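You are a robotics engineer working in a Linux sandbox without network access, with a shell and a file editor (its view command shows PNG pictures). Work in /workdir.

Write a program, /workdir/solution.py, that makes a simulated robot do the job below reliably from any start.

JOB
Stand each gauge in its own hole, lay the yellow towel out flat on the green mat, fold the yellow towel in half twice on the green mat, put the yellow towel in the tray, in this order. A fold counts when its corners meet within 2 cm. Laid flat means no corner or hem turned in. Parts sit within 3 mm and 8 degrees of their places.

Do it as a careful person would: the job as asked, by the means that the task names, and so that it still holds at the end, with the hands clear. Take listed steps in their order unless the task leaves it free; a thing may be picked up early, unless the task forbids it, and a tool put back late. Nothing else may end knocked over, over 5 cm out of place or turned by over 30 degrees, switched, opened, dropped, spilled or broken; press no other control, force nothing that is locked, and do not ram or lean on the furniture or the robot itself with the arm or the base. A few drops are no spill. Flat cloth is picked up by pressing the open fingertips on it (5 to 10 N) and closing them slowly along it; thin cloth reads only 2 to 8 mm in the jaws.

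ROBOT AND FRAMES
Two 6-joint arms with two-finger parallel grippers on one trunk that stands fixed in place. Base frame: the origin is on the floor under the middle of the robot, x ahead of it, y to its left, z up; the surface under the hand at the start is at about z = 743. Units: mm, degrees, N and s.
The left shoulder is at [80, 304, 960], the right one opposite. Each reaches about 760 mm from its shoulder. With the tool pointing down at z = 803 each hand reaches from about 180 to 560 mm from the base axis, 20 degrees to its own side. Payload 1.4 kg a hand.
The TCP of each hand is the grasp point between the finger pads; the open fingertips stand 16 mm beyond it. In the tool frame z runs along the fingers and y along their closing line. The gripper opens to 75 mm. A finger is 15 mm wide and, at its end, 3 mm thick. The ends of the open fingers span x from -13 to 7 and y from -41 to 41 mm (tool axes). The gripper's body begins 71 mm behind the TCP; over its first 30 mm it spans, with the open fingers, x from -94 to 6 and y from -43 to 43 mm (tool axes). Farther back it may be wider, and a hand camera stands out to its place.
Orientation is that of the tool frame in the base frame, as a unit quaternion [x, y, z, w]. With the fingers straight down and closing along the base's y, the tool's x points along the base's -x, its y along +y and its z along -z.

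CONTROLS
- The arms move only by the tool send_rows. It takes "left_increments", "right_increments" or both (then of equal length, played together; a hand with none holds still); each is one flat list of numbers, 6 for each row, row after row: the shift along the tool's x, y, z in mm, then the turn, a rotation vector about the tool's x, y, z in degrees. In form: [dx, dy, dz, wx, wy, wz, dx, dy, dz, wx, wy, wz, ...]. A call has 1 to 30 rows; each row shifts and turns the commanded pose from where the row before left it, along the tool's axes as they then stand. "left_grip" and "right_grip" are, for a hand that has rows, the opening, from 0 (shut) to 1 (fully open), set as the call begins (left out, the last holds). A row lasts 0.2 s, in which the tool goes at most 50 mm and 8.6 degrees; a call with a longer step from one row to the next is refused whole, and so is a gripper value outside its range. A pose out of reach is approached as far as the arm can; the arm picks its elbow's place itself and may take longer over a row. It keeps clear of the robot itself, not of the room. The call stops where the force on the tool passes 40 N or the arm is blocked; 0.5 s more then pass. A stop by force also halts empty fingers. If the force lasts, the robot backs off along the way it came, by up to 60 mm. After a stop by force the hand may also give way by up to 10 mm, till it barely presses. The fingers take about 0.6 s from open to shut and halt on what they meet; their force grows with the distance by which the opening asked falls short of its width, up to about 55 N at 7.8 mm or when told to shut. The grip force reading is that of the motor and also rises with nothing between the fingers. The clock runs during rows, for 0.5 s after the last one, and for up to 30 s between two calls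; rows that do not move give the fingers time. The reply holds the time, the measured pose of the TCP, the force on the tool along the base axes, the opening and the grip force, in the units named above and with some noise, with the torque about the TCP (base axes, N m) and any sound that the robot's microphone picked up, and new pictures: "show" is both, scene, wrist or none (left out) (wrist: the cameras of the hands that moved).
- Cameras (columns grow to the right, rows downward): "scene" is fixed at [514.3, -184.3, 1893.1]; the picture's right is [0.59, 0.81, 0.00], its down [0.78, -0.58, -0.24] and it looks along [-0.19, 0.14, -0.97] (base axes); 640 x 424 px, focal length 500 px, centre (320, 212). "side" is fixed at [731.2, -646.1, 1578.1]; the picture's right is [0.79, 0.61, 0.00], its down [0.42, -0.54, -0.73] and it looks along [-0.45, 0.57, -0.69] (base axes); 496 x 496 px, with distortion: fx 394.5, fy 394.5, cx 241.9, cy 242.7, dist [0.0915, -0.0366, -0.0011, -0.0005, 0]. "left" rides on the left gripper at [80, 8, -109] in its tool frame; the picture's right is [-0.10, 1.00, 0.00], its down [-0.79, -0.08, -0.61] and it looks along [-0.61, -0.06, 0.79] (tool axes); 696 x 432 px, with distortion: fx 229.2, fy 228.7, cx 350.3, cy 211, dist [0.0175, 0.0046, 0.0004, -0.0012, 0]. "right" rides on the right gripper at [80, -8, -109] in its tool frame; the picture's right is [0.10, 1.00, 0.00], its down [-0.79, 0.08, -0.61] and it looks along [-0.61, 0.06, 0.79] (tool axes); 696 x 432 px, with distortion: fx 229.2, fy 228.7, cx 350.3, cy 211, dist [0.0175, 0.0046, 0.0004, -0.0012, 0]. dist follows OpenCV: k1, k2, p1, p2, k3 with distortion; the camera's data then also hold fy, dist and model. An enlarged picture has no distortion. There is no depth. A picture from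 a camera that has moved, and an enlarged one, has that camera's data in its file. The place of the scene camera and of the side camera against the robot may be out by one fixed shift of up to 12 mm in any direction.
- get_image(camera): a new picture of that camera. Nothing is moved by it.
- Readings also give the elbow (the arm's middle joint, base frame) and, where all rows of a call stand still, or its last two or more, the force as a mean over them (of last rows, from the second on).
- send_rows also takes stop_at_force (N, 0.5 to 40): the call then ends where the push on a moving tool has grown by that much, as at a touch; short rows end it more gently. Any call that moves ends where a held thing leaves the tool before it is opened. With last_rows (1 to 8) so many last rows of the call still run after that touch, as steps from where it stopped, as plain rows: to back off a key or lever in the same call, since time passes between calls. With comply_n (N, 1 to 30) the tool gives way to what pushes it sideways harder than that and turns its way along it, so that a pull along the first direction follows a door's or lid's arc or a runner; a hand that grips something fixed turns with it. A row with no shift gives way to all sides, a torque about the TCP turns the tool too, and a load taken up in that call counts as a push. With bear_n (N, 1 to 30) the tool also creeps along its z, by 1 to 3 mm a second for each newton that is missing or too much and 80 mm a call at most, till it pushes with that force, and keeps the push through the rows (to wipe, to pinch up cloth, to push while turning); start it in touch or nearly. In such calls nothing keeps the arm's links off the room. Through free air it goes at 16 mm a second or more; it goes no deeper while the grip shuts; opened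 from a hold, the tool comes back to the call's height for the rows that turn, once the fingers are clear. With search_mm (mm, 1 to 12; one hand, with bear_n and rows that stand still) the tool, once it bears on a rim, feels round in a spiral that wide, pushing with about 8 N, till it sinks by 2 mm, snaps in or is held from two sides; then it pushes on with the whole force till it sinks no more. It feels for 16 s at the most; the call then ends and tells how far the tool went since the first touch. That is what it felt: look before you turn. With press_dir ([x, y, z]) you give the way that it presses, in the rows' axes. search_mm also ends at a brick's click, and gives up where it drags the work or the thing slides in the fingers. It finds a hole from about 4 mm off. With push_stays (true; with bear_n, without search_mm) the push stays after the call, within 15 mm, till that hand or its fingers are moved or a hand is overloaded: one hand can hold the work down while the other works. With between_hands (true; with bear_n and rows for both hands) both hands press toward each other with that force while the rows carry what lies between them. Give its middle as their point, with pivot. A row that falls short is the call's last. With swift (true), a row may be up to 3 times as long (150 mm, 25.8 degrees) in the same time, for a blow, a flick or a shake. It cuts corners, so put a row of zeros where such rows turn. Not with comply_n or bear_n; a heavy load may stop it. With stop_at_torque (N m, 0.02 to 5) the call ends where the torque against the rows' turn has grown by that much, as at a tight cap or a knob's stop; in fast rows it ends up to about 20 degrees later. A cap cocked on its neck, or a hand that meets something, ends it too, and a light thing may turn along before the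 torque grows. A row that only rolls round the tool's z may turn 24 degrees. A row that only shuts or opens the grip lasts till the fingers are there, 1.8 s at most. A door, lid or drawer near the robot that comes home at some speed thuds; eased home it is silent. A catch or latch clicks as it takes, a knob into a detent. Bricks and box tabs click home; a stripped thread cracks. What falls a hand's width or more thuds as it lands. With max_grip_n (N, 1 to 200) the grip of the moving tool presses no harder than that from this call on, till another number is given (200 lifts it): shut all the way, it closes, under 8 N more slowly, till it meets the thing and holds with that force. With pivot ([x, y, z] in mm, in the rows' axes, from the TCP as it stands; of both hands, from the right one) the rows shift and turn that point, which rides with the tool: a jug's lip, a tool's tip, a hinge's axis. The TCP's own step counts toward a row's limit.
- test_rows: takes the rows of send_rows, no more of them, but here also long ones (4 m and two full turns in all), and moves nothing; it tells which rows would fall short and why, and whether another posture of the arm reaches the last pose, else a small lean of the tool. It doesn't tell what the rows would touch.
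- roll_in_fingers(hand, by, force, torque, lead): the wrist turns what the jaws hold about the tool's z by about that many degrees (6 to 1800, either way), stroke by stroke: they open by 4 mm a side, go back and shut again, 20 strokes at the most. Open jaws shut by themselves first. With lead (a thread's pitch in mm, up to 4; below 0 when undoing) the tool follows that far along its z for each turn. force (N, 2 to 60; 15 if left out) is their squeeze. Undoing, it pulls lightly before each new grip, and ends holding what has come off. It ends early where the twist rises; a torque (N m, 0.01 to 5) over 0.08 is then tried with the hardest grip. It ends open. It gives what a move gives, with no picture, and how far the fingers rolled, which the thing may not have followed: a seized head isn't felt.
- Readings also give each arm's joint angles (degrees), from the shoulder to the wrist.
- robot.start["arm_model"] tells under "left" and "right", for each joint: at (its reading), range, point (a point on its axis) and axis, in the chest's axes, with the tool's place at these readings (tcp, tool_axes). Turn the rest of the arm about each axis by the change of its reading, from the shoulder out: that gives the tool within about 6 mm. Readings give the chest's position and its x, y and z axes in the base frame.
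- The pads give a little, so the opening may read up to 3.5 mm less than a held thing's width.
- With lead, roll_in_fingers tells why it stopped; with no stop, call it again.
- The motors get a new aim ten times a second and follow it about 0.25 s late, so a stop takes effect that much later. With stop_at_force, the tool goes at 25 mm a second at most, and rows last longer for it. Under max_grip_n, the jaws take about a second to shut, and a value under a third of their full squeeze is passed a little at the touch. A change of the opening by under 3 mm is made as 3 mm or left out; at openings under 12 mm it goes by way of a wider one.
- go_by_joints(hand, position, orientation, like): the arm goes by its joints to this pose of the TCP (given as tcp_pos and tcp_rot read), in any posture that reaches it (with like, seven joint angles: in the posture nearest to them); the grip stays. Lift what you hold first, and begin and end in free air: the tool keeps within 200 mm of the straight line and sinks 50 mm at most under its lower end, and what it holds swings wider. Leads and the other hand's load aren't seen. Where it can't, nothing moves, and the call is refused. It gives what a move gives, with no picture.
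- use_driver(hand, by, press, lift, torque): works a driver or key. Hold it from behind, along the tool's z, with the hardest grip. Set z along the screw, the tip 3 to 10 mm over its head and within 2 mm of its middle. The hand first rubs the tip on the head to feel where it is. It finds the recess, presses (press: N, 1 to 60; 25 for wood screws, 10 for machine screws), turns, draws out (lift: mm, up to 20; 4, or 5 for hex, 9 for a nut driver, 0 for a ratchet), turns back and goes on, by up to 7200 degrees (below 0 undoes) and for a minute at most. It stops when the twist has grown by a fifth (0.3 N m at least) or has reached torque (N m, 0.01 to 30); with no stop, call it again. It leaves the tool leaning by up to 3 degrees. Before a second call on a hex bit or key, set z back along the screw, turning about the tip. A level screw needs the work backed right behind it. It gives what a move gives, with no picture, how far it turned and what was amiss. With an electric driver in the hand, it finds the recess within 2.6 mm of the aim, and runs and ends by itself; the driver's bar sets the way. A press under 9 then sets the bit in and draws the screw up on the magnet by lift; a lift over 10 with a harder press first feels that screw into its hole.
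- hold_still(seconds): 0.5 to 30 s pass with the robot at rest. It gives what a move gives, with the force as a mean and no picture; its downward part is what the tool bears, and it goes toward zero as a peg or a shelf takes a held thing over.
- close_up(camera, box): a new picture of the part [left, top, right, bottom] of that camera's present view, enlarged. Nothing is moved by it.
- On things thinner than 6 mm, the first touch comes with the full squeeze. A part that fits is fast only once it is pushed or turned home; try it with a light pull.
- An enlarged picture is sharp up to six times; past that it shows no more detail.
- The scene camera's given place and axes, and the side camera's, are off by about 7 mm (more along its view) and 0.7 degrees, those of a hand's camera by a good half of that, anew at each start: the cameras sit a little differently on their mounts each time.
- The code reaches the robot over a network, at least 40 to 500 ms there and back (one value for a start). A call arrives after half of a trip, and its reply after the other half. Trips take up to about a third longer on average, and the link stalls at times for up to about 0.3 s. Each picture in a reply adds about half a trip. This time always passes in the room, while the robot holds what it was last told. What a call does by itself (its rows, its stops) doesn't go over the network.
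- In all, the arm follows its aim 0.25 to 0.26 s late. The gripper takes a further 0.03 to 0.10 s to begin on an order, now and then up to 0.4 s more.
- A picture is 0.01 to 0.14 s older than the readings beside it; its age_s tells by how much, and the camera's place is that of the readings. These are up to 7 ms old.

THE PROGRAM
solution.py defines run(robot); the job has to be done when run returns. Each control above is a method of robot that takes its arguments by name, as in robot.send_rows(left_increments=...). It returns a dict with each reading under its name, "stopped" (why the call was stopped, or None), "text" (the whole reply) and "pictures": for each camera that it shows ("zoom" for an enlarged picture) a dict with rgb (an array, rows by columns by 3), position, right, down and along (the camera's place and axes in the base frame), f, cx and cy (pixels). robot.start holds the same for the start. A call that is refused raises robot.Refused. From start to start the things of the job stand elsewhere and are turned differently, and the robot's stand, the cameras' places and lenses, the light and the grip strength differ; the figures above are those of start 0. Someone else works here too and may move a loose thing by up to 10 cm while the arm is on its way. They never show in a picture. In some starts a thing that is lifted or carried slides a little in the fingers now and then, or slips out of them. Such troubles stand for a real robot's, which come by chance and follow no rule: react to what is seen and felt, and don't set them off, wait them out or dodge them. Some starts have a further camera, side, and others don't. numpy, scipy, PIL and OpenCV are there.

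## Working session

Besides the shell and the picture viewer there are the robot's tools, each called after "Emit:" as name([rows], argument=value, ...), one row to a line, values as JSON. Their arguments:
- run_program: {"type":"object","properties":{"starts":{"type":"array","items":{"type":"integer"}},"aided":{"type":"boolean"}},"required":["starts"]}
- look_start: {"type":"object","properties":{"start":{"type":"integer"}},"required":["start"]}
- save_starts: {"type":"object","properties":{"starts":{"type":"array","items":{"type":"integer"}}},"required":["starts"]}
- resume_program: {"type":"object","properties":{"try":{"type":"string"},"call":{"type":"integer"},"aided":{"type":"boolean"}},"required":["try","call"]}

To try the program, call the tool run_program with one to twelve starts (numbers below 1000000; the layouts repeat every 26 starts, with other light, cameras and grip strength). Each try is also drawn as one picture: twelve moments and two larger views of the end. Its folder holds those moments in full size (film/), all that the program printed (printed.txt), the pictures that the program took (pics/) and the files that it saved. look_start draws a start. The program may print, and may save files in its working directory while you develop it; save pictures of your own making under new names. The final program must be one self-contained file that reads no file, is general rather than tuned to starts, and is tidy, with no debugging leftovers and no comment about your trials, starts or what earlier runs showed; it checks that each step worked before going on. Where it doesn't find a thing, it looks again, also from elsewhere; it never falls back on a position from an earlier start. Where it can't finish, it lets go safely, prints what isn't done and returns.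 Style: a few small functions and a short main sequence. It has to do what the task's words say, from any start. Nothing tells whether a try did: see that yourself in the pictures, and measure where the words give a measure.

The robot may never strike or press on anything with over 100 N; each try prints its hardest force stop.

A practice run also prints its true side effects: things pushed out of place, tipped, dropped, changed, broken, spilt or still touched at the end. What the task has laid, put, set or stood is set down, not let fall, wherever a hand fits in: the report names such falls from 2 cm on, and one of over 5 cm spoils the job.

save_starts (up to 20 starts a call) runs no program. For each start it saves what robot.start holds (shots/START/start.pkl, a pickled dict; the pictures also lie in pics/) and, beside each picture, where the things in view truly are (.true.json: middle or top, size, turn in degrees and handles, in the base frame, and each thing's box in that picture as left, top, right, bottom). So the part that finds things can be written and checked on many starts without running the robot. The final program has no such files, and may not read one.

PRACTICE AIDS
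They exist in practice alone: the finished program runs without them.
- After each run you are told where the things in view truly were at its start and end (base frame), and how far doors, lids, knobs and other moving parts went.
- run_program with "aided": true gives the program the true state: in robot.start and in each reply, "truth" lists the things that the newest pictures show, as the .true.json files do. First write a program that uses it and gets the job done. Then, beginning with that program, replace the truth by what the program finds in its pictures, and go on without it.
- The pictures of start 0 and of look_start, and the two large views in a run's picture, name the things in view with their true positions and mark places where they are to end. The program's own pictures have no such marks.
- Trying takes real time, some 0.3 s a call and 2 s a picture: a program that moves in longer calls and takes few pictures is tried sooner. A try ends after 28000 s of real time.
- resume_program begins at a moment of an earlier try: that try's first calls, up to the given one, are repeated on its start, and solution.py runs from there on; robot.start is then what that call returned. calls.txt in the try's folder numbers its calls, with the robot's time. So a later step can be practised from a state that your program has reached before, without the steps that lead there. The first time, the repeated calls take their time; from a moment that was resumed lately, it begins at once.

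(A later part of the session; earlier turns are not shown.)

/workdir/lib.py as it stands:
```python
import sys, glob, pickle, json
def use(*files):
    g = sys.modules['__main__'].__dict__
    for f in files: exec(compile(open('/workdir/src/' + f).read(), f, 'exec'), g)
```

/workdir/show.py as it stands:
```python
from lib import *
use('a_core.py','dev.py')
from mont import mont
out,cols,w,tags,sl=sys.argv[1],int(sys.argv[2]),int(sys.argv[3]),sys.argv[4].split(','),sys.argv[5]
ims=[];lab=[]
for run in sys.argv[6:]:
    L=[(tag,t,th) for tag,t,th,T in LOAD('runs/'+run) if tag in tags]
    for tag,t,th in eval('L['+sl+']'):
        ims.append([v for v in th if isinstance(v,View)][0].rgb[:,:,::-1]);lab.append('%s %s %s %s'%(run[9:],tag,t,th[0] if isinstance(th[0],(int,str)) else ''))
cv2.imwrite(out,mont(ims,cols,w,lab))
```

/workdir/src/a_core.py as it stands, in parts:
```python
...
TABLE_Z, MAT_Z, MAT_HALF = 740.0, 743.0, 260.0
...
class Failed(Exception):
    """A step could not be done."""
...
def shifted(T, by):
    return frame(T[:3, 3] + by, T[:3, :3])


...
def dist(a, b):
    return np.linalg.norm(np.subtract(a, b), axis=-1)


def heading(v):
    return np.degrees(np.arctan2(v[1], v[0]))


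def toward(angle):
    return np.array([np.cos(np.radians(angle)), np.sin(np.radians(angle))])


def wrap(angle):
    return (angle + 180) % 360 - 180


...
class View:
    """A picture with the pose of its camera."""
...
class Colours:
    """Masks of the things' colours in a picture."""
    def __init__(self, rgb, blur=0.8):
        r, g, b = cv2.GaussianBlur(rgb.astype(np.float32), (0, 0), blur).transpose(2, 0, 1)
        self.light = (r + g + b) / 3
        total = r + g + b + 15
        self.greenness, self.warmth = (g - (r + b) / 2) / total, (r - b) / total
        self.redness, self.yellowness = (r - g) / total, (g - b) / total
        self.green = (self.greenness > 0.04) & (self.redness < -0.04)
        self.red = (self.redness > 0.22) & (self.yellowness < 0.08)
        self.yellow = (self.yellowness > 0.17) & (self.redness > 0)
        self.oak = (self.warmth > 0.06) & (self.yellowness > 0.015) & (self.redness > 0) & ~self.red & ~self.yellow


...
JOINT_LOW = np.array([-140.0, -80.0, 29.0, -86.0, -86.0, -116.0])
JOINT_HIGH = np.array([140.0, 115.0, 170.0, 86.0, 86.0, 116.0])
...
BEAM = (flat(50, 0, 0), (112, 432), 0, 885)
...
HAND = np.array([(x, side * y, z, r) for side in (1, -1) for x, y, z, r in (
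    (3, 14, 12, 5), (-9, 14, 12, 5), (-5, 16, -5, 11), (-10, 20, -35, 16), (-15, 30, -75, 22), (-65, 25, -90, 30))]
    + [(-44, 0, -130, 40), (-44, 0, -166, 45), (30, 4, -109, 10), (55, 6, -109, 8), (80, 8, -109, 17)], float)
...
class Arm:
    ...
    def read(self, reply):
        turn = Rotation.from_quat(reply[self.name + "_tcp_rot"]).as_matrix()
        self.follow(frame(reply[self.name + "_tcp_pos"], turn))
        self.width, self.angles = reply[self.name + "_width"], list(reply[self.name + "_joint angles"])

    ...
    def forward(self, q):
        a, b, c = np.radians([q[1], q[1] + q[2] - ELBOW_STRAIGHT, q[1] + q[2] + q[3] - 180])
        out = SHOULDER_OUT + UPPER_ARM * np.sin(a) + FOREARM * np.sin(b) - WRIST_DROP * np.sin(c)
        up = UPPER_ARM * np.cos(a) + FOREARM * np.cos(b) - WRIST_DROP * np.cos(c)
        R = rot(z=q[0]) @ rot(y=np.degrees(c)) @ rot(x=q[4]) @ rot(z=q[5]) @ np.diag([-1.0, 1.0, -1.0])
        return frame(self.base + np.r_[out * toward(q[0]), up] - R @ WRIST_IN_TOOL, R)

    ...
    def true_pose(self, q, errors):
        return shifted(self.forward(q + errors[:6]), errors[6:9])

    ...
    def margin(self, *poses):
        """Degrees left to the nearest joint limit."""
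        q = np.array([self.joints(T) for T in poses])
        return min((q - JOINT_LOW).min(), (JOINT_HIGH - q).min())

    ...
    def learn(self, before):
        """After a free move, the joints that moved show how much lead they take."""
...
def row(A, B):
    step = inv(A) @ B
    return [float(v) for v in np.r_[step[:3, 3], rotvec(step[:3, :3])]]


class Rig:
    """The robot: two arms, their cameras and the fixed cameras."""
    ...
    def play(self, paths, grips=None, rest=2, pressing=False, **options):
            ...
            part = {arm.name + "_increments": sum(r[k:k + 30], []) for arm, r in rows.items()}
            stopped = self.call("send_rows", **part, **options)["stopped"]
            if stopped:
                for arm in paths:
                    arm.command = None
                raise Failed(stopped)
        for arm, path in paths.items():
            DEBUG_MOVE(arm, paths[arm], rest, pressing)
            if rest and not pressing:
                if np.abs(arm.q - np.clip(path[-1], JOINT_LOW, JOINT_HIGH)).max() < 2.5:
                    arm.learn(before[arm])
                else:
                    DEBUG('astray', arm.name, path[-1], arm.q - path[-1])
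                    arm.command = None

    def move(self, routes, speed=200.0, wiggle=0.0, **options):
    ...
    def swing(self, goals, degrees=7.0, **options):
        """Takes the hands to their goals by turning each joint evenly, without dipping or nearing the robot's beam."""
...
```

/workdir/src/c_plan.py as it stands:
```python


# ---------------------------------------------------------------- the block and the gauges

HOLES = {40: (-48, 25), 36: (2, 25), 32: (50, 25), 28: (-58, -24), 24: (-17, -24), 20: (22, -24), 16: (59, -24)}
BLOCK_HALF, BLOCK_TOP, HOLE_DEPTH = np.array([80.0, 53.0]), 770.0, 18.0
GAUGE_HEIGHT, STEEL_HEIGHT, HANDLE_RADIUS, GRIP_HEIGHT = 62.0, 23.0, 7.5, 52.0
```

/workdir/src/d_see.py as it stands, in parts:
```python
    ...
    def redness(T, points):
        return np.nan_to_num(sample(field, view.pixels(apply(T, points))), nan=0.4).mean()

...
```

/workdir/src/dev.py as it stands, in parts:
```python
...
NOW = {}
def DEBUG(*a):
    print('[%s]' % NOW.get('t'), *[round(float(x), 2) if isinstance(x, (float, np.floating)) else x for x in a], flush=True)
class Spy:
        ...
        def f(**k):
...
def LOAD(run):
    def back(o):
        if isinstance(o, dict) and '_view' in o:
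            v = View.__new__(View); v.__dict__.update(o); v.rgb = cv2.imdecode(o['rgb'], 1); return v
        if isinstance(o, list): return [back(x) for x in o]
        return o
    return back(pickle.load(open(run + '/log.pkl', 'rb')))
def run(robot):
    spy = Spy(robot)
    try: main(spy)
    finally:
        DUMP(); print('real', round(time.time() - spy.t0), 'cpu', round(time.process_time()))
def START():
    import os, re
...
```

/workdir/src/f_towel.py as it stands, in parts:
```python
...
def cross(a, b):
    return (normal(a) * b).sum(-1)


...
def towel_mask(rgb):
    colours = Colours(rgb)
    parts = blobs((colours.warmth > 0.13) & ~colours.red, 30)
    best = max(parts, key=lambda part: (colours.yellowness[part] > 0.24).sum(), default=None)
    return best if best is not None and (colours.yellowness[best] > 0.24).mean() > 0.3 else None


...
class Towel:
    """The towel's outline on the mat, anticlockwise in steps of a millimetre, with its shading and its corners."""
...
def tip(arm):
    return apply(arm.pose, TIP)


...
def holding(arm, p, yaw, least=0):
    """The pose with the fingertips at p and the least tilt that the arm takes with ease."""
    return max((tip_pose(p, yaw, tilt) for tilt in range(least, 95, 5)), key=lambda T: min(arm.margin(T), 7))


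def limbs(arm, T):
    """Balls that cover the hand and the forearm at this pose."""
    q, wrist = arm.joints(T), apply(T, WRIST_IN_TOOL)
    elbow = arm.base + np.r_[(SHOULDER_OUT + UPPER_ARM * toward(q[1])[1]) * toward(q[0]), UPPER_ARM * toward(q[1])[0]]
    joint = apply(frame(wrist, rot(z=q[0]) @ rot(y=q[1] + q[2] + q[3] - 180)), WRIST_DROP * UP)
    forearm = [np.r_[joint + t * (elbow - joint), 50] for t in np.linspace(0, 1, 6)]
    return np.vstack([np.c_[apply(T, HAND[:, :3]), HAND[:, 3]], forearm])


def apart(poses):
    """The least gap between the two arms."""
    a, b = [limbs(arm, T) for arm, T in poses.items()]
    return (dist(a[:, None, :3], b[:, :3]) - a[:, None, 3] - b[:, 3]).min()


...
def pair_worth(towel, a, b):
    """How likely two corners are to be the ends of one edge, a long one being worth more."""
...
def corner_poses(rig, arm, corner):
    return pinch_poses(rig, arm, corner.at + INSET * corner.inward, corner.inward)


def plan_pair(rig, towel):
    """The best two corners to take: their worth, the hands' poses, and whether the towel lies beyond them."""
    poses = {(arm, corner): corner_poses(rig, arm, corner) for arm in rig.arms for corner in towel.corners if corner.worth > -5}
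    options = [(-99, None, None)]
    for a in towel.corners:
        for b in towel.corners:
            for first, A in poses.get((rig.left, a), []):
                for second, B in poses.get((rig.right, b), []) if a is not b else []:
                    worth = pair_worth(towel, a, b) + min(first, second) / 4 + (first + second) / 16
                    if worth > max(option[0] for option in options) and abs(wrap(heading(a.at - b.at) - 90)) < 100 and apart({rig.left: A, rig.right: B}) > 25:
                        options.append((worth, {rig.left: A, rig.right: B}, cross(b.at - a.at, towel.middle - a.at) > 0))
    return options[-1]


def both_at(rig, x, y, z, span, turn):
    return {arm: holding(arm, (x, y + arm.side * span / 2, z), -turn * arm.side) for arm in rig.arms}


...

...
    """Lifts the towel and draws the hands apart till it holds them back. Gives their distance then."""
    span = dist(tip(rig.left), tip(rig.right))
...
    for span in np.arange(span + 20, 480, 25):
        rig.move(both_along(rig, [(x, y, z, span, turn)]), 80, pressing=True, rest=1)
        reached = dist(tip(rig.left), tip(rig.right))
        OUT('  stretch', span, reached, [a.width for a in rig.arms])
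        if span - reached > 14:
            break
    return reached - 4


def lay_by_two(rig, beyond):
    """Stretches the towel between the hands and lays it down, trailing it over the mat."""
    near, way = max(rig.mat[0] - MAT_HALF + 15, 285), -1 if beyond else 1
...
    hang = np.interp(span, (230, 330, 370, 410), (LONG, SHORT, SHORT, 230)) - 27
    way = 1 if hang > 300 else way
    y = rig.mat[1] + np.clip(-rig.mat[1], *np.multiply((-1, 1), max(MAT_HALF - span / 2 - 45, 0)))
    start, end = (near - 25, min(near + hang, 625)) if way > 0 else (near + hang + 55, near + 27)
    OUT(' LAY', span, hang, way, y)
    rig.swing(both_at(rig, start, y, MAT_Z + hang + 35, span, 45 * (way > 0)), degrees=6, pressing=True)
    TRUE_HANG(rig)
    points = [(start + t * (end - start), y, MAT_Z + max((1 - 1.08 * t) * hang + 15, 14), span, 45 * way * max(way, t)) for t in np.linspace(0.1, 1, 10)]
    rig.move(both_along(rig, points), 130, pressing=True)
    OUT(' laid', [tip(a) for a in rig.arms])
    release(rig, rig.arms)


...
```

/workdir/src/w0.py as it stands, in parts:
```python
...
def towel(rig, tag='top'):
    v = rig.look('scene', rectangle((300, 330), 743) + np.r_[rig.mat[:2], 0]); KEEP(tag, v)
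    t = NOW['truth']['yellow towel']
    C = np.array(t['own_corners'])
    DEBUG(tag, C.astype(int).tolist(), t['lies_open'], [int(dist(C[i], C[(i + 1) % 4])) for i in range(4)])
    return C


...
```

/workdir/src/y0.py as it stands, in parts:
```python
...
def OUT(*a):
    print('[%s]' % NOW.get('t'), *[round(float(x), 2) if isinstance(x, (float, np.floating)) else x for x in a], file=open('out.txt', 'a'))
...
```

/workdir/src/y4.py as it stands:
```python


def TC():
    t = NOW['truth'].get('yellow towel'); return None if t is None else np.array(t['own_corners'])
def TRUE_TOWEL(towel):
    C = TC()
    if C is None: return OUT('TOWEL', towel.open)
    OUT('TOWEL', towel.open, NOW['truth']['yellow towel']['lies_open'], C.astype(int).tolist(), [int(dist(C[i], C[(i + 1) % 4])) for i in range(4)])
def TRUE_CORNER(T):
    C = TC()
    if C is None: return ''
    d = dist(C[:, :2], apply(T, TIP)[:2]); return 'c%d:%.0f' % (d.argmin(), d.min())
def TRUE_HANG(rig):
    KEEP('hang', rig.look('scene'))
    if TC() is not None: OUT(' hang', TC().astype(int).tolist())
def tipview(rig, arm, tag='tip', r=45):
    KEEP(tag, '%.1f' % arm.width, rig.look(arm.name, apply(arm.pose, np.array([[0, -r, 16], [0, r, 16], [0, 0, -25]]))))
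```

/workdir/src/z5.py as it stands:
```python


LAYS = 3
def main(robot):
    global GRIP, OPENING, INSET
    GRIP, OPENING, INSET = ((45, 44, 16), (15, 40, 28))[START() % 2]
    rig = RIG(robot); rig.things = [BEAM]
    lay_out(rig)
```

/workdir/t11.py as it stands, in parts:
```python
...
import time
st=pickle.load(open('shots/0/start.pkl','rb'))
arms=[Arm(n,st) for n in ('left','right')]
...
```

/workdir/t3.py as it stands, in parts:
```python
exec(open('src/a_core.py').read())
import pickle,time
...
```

```bash
cd /workdir; python3 - <<'E'
s=open('src/dev.py').read()
s=s.replace("    try: main(spy)\n","    try: main(spy)\n    except Exception as e:\n        import traceback; print('CRASH', repr(e)[:150], [(f.name, f.lineno) for f in traceback.extract_tb(e.__traceback__)][-3:])\n")
open('src/dev.py','w').write(s)
E
cat > t42.py <<'E'
from lib import *
use('a_core.py')
np.set_printoptions(precision=2,suppress=True,linewidth=200)
rows={}
for s in range(32):
    st=pickle.load(open(f'shots/{s}/start.pkl','rb'))
    for cam in ('scene','side','right'):
        if cam not in st['pictures']: continue
        v=View(st['pictures'][cam]); c=Colours(v.rgb)
        T=json.load(open(f'shots/{s}/pics/000_{cam}.true.json')); T=T if isinstance(T,list) else T['things']
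        for t in T:
            if t['name'] in('yellow towel','oak block'):
                b=np.int32(t['box']); m=np.zeros(c.light.shape,bool); m[max(b[1],0):b[3],max(b[0],0):b[2]]=1; m&=c.warmth>0.08; m&=~c.red; m=ndimage.binary_erosion(m,iterations=2)
                if m.sum()>100: rows.setdefault((t['name'],cam),[]).append(np.r_[np.percentile(c.yellowness[m],[2,50,90]),np.percentile(c.warmth[m],[2,50]),np.percentile(c.redness[m],[50])])
for k,r in rows.items(): print(k,len(r),'\n',np.min(r,0),'\n',np.max(r,0))
E
python3 t42.py; cat runs/030_start0/out.txt; cat runs/030_start5/out.txt
```

```text
('oak block', 'scene') 32 
 [0.02 0.04 0.05 0.08 0.1  0.06] 
 [0.06 0.08 0.1  0.15 0.17 0.1 ]
('yellow towel', 'scene') 32 
 [0.09 0.19 0.23 0.14 0.26 0.07] 
 [0.15 0.24 0.26 0.23 0.35 0.11]
('oak block', 'side') 32 
 [0.02 0.04 0.07 0.08 0.1  0.06] 
 [0.07 0.08 0.12 0.16 0.19 0.11]
('yellow towel', 'side') 32 
 [0.08 0.17 0.22 0.14 0.26 0.07] 
 [0.14 0.23 0.26 0.22 0.36 0.15]
('oak block', 'right') 32 
 [0.05 0.06 0.08 0.1  0.13 0.07] 
 [0.07 0.09 0.12 0.16 0.21 0.12]
('yellow towel', 'right') 32 
 [0.08 0.19 0.24 0.13 0.27 0.07] 
 [0.12 0.23 0.26 0.19 0.33 0.12]
[23 28s] TOWEL 0.28 0.29 [[322, -191, 744], [372, -224, 790], [435, -115, 744], [260, -10, 744]] [75, 134, 204, 191]
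[23 28s] PAIR 7.27 ['c3:15', 'c2:8'] False
[31 47s]  pinch left 1.7 [ 5.8 -6.6  1.1] tilt 3.0
[31 47s]  pinch right 2.3 [-5.2  0.6 -0.1] tilt 3.0
[36 52s]   stretch 201.95 158.94 [1.7, 2.3]
[36 52s]  LAY 154.94 371.0 1 0.0
[38 52s]  hang [[322, -191, 744], [385, -219, 792], [438, -112, 831], [311, -27, 845]]
[39 55s] TROUBLE stopped in row 7 (right hand): the force on the tool passed its limit at 58 N (t
[23 32s] TOWEL 0.27 0.27 [[317, -240, 744], [427, -219, 773], [438, -172, 744], [235, -97, 743]] [115, 56, 216, 164]
[23 32s] PAIR 0.67 ['c3:29', 'c0:33'] True
[30 50s]  pinch left 2.6 [-5.3  4.4  2.3] tilt 3.0
[30 50s]  pinch right 14.7 [0.3 2.1 0.7] tilt 3.0
[33 58s]   stretch 188.92 191.3 [2.4, 11.7]
[34 59s]   stretch 213.92 218.41 [2.4, 11.7]
[35 61s]   stretch 238.92 243.08 [2.4, 11.7]
[36 62s]   stretch 263.92 266.16 [2.4, 11.7]
[37 64s]   stretch 288.92 291.07 [2.4, 11.7]
[38 66s]   stretch 313.92 318.61 [2.4, 11.7]
[39 67s]   stretch 338.92 332.58 [2.4, 11.9]
[40 69s]   stretch 363.92 338.97 [2.6, 11.9]
[40 69s]  LAY 334.97 239.0 -1 -2.53
[42 71s]  hang [[589, -162, 986], [557, -204, 862], [604, 146, 816], [578, 164, 1016]]
[43 79s]  laid [array([313.5, 156.5, 763.6]), array([ 313.5, -164.4,  765.7])]
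[48 86s] TOWEL 0.89 0.86 [[316, -146, 744], [487, -205, 744], [550, 146, 744], [285, 166, 744]] [180, 356, 265, 313]
[48 86s] PAIR 6.93 ['c2:26', 'c1:7'] False
[55 105s]  pinch left 0.0 [ 5.   1.4 -0.6] tilt 10.44
[55 105s]  pinch right 2.2 [ 7.7 -3.6  0.1] tilt 3.0
[55 105s] TROUBLE the fingers missed the towel
[60 115s] TOWEL 0.9 0.87 [[316, -146, 744], [488, -214, 744], [550, 144, 744], [285, 166, 744]] [184, 363, 265, 313]
[60 115s] PAIR 2.33 ['c2:26', 'c1:29'] False
[67 134s]  pinch left 0.0 [ 4.4  0.5 -0.7] tilt 10.44
[67 134s]  pinch right 0.0 [ 1.1 -6.5 -0.3] tilt 3.0
[67 134s] TROUBLE the fingers missed the towel
[72 144s] TOWEL 0.9 0.86 [[316, -146, 744], [489, -210, 744], [548, 142, 744], [285, 166, 744]] [184, 356, 264, 313]
```

```bash
cd /workdir; python3 - <<'E'
s=open('src/f_towel.py').read()
s=s.replace("colours.warmth > 0.13","colours.warmth > 0.1").replace("colours.yellowness[part] > 0.24","colours.yellow[part]").replace("(colours.yellow[part]).sum()","colours.yellow[part].sum()").replace("(colours.yellowness[best] > 0.24).mean()","colours.yellow[best].mean()")
open('src/f_towel.py','w').write(s)
s=open('src/a_core.py').read()
s=s.replace("self.yellow = (self.yellowness > 0.17)","self.yellow = (self.yellowness > 0.15)")
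open('src/a_core.py','w').write(s)
E
cat > src/w1.py <<'E'


def main(robot):
    rig = Rig(robot); L, R = rig.arms; rng = np.random.default_rng(0); out = []
    for k in range(120):
        c = np.array([rng.uniform(330, 520), rng.uniform(-180, 80), rng.choice([790, 790, 1000])]); d = np.r_[toward(rng.uniform(20, 160)), 0]
        yaws = {a: rng.uniform(-90, 90) for a in rig.arms}
        P = {a: holding(a, c + a.side * d * 160, yaws[a]) for a in rig.arms}
        seq = [{a: shifted(P[a], -a.side * d * s) for a in rig.arms} for s in range(0, 141, 5)]
        if min(a.margin(seq[0][a], seq[-1][a]) for a in rig.arms) < 0 or apart(P) < 90: continue
        rows = {a.name + '_increments': sum([row(A, B) for A, B in zip([a.forward(a.motors)] + [p[a] for p in seq], [p[a] for p in seq])], []) for a in rig.arms}
        try: r = robot.test_rows(**rows)
        except robot.Refused as e: print(e); continue
        out.append(([[p[a] for a in rig.arms] for p in seq], r['text']))
        if len(out) < 3: print(r['text'][:900])
    pickle.dump(out, open('probe.pkl', 'wb')); print(len(out))
E
./build.sh a_core.py b_calib.py c_plan.py d_see.py e_gauges.py f_towel.py dev.py y0.py y4.py w1.py
```

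```text
(no output)
```

Emit:
run_program(starts=[0], aided=true)

```text
start 0: the program ran to its end; ended at 2 s after 34 calls; force stops 0; side effects: none; picture: runs/031_start0/film.png
truly, at the start (base frame, mm): oak block middle [548.0, 361.0, 755.0], turned 20.0 degrees; sixteen millimetre gauge middle [419.0, 350.0, 771.0], turned -100.0 degrees; twenty millimetre gauge middle [217.0, 445.0, 771.0], turned -179.0 degrees; twenty-four millimetre gauge middle [217.0, 301.0, 771.0], turned 148.0 degrees; twenty-eight millimetre gauge middle [251.0, 512.0, 771.0], turned 42.0 degrees; thirty-two millimetre gauge middle [412.0, 299.0, 771.0], turned -82.0 degrees; thirty-six millimetre gauge middle [451.0, 498.0, 771.0], turned 126.0 degrees; forty millimetre gauge middle [282.0, 368.0, 771.0], turned -151.0 degrees; yellow towel middle [333.0, -134.0, 763.0], its own corners [[322.0, -191.0, 744.0], [372.0, -224.0, 790.0], [435.0, -115.0, 744.0], [260.0, -10.0, 744.0]], 29% lying open; green mat top [455.0, 0.0, 743.0], turned -90.0 degrees; tray top [370.0, -385.0, 744.0], turned -90.0 degrees
truly, at the end (base frame, mm): oak block middle [548.0, 361.0, 755.0], turned 20.0 degrees; sixteen millimetre gauge middle [419.0, 350.0, 771.0], turned -100.0 degrees; twenty millimetre gauge middle [217.0, 445.0, 771.0], turned -179.0 degrees; twenty-four millimetre gauge middle [217.0, 301.0, 771.0], turned 148.0 degrees; twenty-eight millimetre gauge middle [251.0, 512.0, 771.0], turned 42.0 degrees; thirty-two millimetre gauge middle [412.0, 299.0, 771.0], turned -82.0 degrees; thirty-six millimetre gauge middle [451.0, 498.0, 771.0], turned 126.0 degrees; forty millimetre gauge middle [282.0, 368.0, 771.0], turned -151.0 degrees; yellow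 towel middle [333.0, -134.0, 763.0], its own corners [[322.0, -191.0, 744.0], [372.0, -224.0, 790.0], [435.0, -115.0, 744.0], [260.0, -10.0, 744.0]], 29% lying open; green mat top [455.0, 0.0, 743.0], turned -90.0 degrees; tray top [370.0, -385.0, 744.0], turned -90.0 degrees
every row is in reach
every row is in reach
34
real 14 cpu 1
```

```bash
cd /workdir; cat > t43.py <<'E'
from lib import *
use('a_core.py','b_calib.py','c_plan.py','d_see.py','e_gauges.py','f_towel.py','dev.py')
class Rb:
    start=pickle.load(open('shots/0/start.pkl','rb')); Refused=Exception
rig=Rig(Rb)
for seq,text in pickle.load(open('runs/031_start0/probe.pkl','rb'))[:34]:
    print([round(apart(dict(zip(rig.arms,p)))) for p in seq[::7]], text[:170].replace('\n',' | '))
E
python3 t43.py
```

```text
[135, 65, -3, -48, -77] every row is in reach
[133, 64, -1, -16, -61] every row is in reach
[223, 157, 88, 19, -31] left hand would fall short: row 24 (row 24: the arm would meet the other arm; short by 5.0 mm and 0.0 degrees; no clear posture reaches the last pose from here; it does w
[202, 134, 68, 9, -37] every row is in reach
[129, 64, -3, -34, -62] left hand would fall short: row 19 (row 19: the arm would meet the other arm; short by 4.0 mm and 0.0 degrees; another posture of the arm reaches the last pose)
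[156, 125, 57, -6, -47] every row is in reach
[145, 79, 17, -15, -40] every row is in reach
[128, 59, -8, -45, -91] every row is in reach
[137, 71, 15, -3, -47] every row is in reach
[167, 99, 36, -14, -20] left hand would fall short: row 26 (row 26: the arm would meet the other arm; short by 4.0 mm and 0.0 degrees; another posture of the arm reaches the last pose)
[107, 64, 14, -24, -24] every row is in reach
[165, 96, 27, -32, -36] every row is in reach
[146, 82, 33, -4, -23] every row is in reach
[133, 64, -1, -54, -73] every row is in reach
[217, 148, 80, 16, -47] left hand would fall short: row 22 (row 22: the arm would meet the other arm; short by 3.0 mm and 0.0 degrees; another posture of the arm reaches the last pose)
[212, 143, 75, 11, -22] left hand would fall short: row 24 (row 24: the arm would meet the other arm; short by 4.0 mm and 0.0 degrees; another posture of the arm reaches the last pose)
[187, 119, 52, 0, -17] every row is in reach
[151, 82, 16, -34, -80] every row is in reach
[124, 55, -11, -28, -56] every row is in reach
[199, 129, 60, -8, -56] left hand would fall short: row 21 (row 21: the arm would meet the other arm; short by 4.0 mm and 0.0 degrees; no clear posture reaches the last pose from here; it does w
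[142, 72, 3, -14, -11] every row is in reach
[121, 64, 17, -28, -47] left hand would fall short: row 16 (row 16: the arm would meet the other arm; short by 5.0 mm and 0.0 degrees; no clear posture reaches the last pose from here; it does w
[169, 102, 41, -3, -21] every row is in reach
[171, 109, 46, 6, -24] every row is in reach
[156, 88, 24, 1, -36] every row is in reach
[151, 82, 13, -41, -90] every row is in reach
[180, 115, 53, -4, -36] every row is in reach
[125, 81, 31, -26, -77] every row is in reach
[180, 112, 45, -4, -10] every row is in reach
[126, 57, -7, -32, -59] every row is in reach
[177, 110, 47, 2, -15] every row is in reach
[161, 99, 30, -34, -83] left hand would fall short: row 16 (row 16: the arm would meet the other arm; short by 4.0 mm and 0.0 degrees; no clear posture reaches the last pose from here)
[113, 60, 1, -58, -73] every row is in reach
[149, 83, 25, -11, -18] every row is in reach
```

View /workdir/runs/030_start0/film.png

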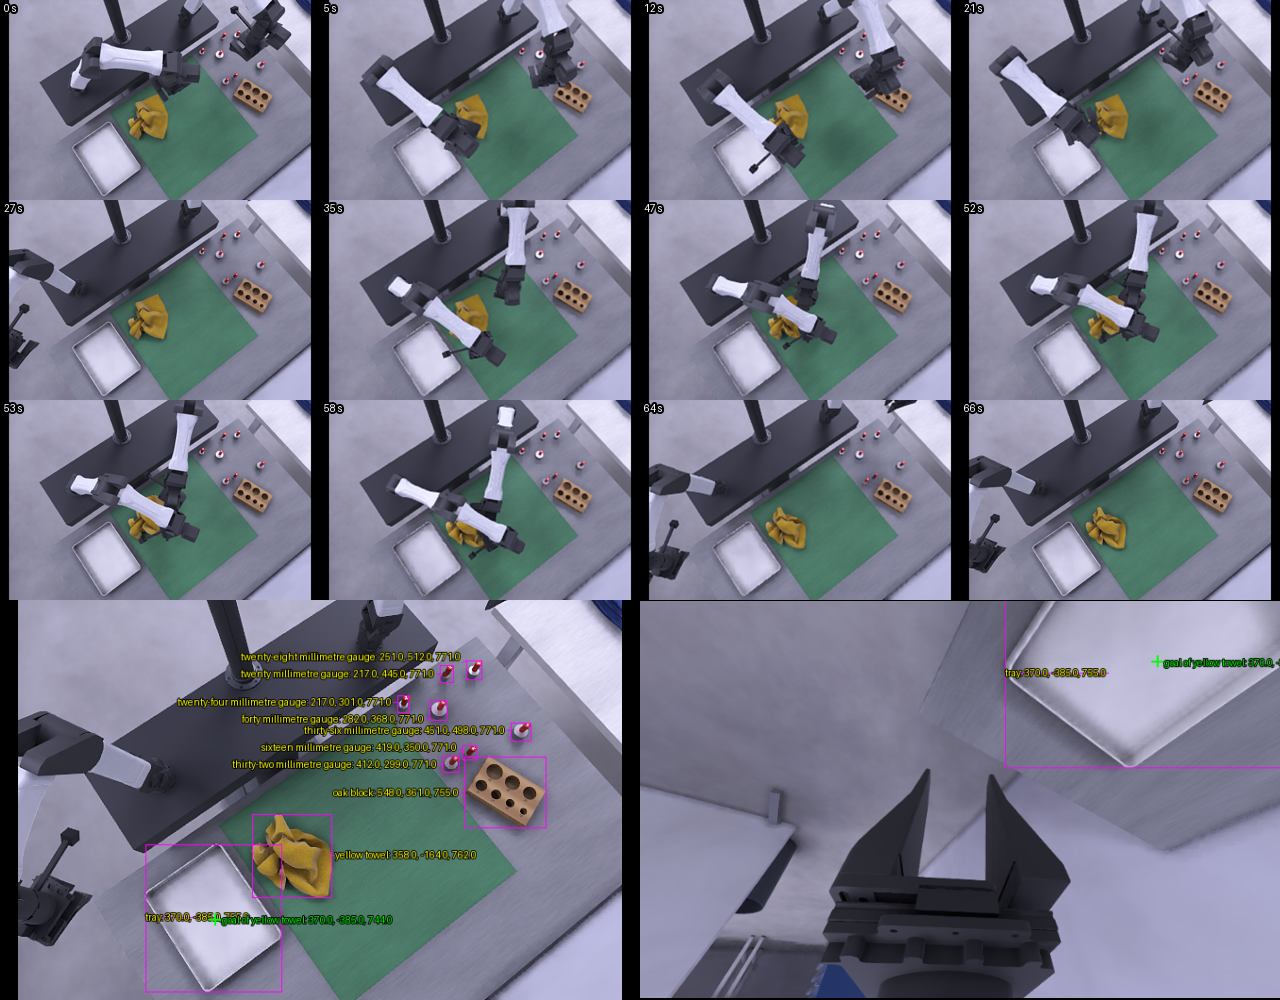

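```bash
cd /workdir; cat > t43.py <<'E'
from lib import *
import re
use('a_core.py','b_calib.py','c_plan.py','d_see.py','e_gauges.py','f_towel.py','dev.py')
class Rb:
    start=pickle.load(open('shots/0/start.pkl','rb')); Refused=Exception
rig=Rig(Rb); L,R=rig.arms
for seq,text in pickle.load(open('runs/031_start0/probe.pkl','rb'))[:34]:
    m=re.search(r'row (\d+)',text)
    g=[round(apart({L:p[0],R:R.pose})) for p in seq]
    if m:
        k=int(m.group(1))-1
        a,b=limbs(L,seq[k][0]),limbs(R,R.pose); d=dist(a[:, None, :3], b[:, :3]) - a[:, None, 3] - b[:, 3]
        print('hit',g[k],np.unravel_index(d.argmin(),d.shape))
    else: print('ok',min(g),end='; ')
print(len(HAND))
E
python3 t43.py
```

```text
ok -60; ok -9; hit -18 (np.int64(19), np.int64(5))
ok -55; hit 55 (np.int64(19), np.int64(5))
ok -74; ok -18; ok -55; ok 27; hit 41 (np.int64(20), np.int64(5))
ok 40; ok -13; ok -47; ok -69; hit 29 (np.int64(20), np.int64(5))
hit 57 (np.int64(18), np.int64(5))
ok -22; ok -56; ok -71; hit 31 (np.int64(20), np.int64(5))
ok -26; hit 11 (np.int64(17), np.int64(5))
ok -45; ok -65; ok -22; ok -74; ok -58; ok -44; ok -31; ok -37; ok -55; hit -55 (np.int64(17), np.int64(5))
ok -70; ok -46; 17
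```

```bash
cd /workdir; python3 show.py v/a.png 6 250 tip : 030_start5; python3 show.py v/b.png 4 375 towel : 030_start5; cat > vs.py <<'E'
import cv2,numpy as np,sys
ims=[cv2.imread(f) for f in sys.argv[1:]]; w=max(a.shape[1] for a in ims)
cv2.imwrite(sys.argv[1],np.vstack([np.pad(a,((0,0),(0,w-a.shape[1]),(0,0))) for a in ims]))
E
python3 vs.py v/a.png v/b.png
```

```text
(no output)
```

View /workdir/v/a.png

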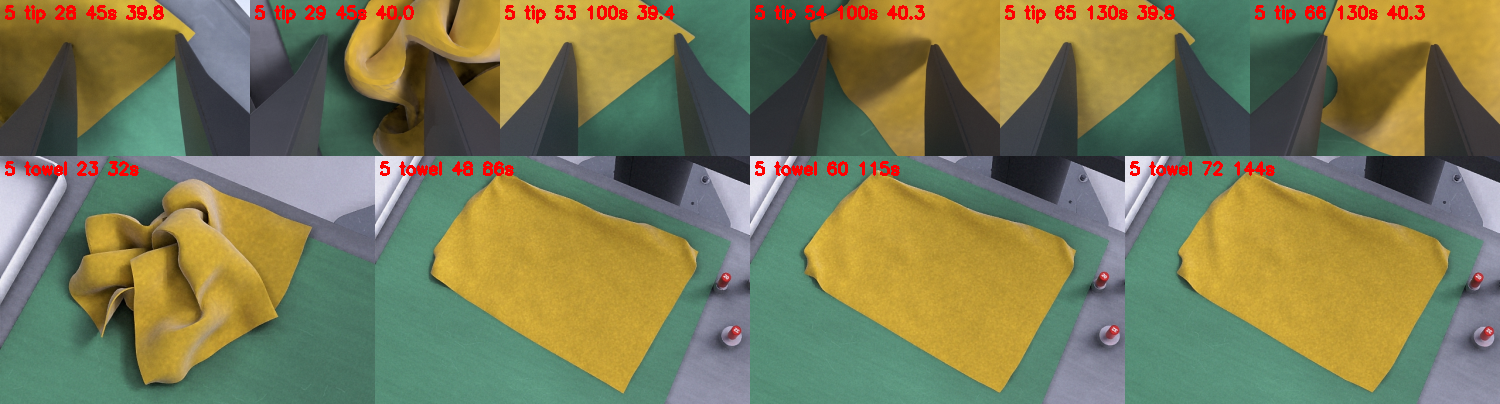

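```bash
cd /workdir; python3 - <<'E'
s=open('src/f_towel.py').read()
s=s.replace("(elbow - joint), 50]","(elbow - joint), 78]")
s=s.replace('''holding(arm, (x, y + arm.side * span / 2, z), -turn * arm.side) for''','''holding(arm, (x, y + arm.side * span / 2, z), -turn * arm.side, 25 * (turn > 0)) for''')
s=s.replace('''def plan_pair(rig, towel):
    """The best two corners to take: their worth, the hands' poses, and whether the towel lies beyond them."""
    poses = {(arm, corner): corner_poses(rig, arm, corner) for arm in rig.arms for corner in towel.corners if corner.worth > -5}
    options = [(-99, None, None)]
    for a in towel.corners:
        for b in towel.corners:
            for first, A in poses.get((rig.left, a), []):
                for second, B in poses.get((rig.right, b), []) if a is not b else []:
                    worth = pair_worth(towel, a, b) + min(first, second) / 4 + (first + second) / 16
                    if worth > max(option[0] for option in options) and abs(wrap(heading(a.at - b.at) - 90)) < 100 and apart({rig.left: A, rig.right: B}) > 25:
                        options.append((worth, {rig.left: A, rig.right: B}, cross(b.at - a.at, towel.middle - a.at) > 0))
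    return options[-1]
''','''def lifted(rig, span, way):
    """Where the hands hold the towel up for stretching: x, y, z, their distance, and how far they are turned in."""
    return [400, np.clip(0, rig.mat[1] - 45, rig.mat[1] + 45), 1000, max(span - 10, 200), 40 if way > 0 else 10]


def passes(start, end):
    """Whether the arms keep clear of each other when they swing from these poses to those."""
    joints = {arm: (arm.joints(start[arm]), arm.joints(end[arm])) for arm in start}
    return all(apart({arm: arm.true_pose(a + t * (b - a), arm.errors) for arm, (a, b) in joints.items()}) > 20
               for t in np.linspace(0, 1, 8))


def plan_pair(rig, towel):
    """The best two corners to take: their worth, the hands' poses, and the way to trail the towel (1 is away)."""
    poses = {(arm, corner): corner_poses(rig, arm, corner) for arm in rig.arms for corner in towel.corners}
    options = []
    for a, b in permutations(towel.corners, 2):
        worth, span = pair_worth(towel, a, b), dist(a.at, b.at) - 50
        way = -1 if span > 270 and cross(b.at - a.at, towel.middle - a.at) > 0 else 1
        options += [(worth + min(first, second) / 4 + (first + second) / 16, {rig.left: A, rig.right: B}, way, span)
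                    for (first, A), (second, B) in product(poses[rig.left, a], poses[rig.right, b])]
    for worth, both, way, span in sorted(options, key=lambda option: -option[0]):
        if worth < -3 or apart(both) > 20 and passes(both, both_at(rig, *lifted(rig, span, way))):
            return worth, both, way
    return -np.inf, None, 1
''')
s=s.replace('''def stretch(rig, x, y, z, turn):''','''def stretch(rig, way):''').replace('''    span = dist(tip(rig.left), tip(rig.right))
    rig.swing(both_at(rig, x, y, z, span - 10, turn), degrees=6)
    for span in np.arange(span + 20, 480, 25):''','''    x, y, z, span, turn = lifted(rig, dist(tip(rig.left), tip(rig.right)), way)
    rig.swing(both_at(rig, x, y, z, span, turn), degrees=6, pressing=True)
    for span in np.arange(span + 20, 480, 25):''')
s=s.replace('''def lay_by_two(rig, beyond):''','''def lay_by_two(rig, way):''').replace('''    near, way = max(rig.mat[0] - MAT_HALF + 15, 285), -1 if beyond else 1
    span = stretch(rig, 400, np.clip(0, rig.mat[1] - 45, rig.mat[1] + 45), 1000, 40 * (way > 0))
''','''    near, span = max(rig.mat[0] - MAT_HALF + 15, 285), stretch(rig, way)
''').replace("beyond","way").replace("    return reached - 4","    return max(reached - 4, 195)")
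open('src/f_towel.py','w').write(s)
s=open('src/a_core.py').read()
s=s.replace("import cv2\n","from itertools import permutations, product\n\nimport cv2\n",1)
s=s.replace('''            if rest and not pressing:
                if np.abs(arm.q - np.clip(path[-1], JOINT_LOW, JOINT_HIGH)).max() < 2.5:
                    arm.learn(before[arm])
                else:
                    DEBUG('astray', arm.name, path[-1], arm.q - path[-1])
                    arm.command = None
''','''        off = {arm: np.abs(arm.q - np.clip(path[-1], JOINT_LOW, JOINT_HIGH)).max() for arm, path in paths.items()}
        if max(off.values()) > 15:
            DEBUG('held back', off.values())
            for arm in paths:
                arm.command = None
            raise Failed("an arm was held back")
        for arm in paths if rest and not pressing else ():
            if off[arm] < 2.5:
                arm.learn(before[arm])
            else:
                OUT('astray', arm.name, paths[arm][-1], arm.q - paths[arm][-1])
                arm.command = None
''')
open('src/a_core.py','w').write(s)
s=open('src/z5.py').read()
s=s.replace("(15, 40, 28)","(12, 44, 16)")
open('src/z5.py','w').write(s)
E
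./build.sh a_core.py b_calib.py c_plan.py d_see.py e_gauges.py f_towel.py dev.py y0.py y4.py z5.py
cat > t41.py <<'E'
from lib import *
use('a_core.py','b_calib.py','c_plan.py','d_see.py','e_gauges.py','f_towel.py','dev.py','y0.py','y4.py')
import time
INSET=16
def RIGOF(s):
    class Rb:
        start=pickle.load(open('shots/%d/start.pkl'%(s%26),'rb')); Refused=Exception
    rig=Rig(Rb); rig.things=[BEAM]; st=pickle.load(open('state/%d.pkl'%s,'rb')); rig.mat=st['rest']['mat']
    for a,d in zip(rig.arms,st['arms']): a.errors=d['errors']
    return rig
if __name__=='__main__':
  for s in (0,5):
    rig=RIGOF(s)
    for tag,t,th,T in LOAD('runs/030_start%d'%s):
      if tag=='towel':
        NOW['truth']=T
        v=th[0]; t0=time.time(); tw=Towel(v,towel_mask(v.rgb))
        w,p,b=plan_pair(rig,tw); print(w,p and [TRUE_CORNER(T) for T in p.values()],b,time.time()-t0, p and apart(p))
  for sp in (200,260,340): print([round(apart(both_at(rig,*lifted(rig,sp,w)))) for w in (1,-1)], round(apart(both_at(rig,260,0,1150,sp,45))), round(apart(both_at(rig,625,0,757,sp,45))))
E
python3 t41.py
```

```text
6.261642365049246 ['c3:15', 'c2:9'] 1 0.21437978744506836 30.47031855163317
-0.450823573501576 ['c3:17', 'c0:44'] 1 0.3040037155151367 75.73416497713214
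6.579240045059883 ['c2:14', 'c1:6'] 1 0.12759065628051758 171.46363500285395
1.769139344079326 ['c2:14', 'c1:4'] 1 0.161391019821167 170.7077604299368
1.9953252287623413 ['c2:15', 'c1:4'] 1 0.1552135944366455 152.027308503256
[80, 85] 127 104
[130, 134] 187 156
[210, 209] 283 236
```

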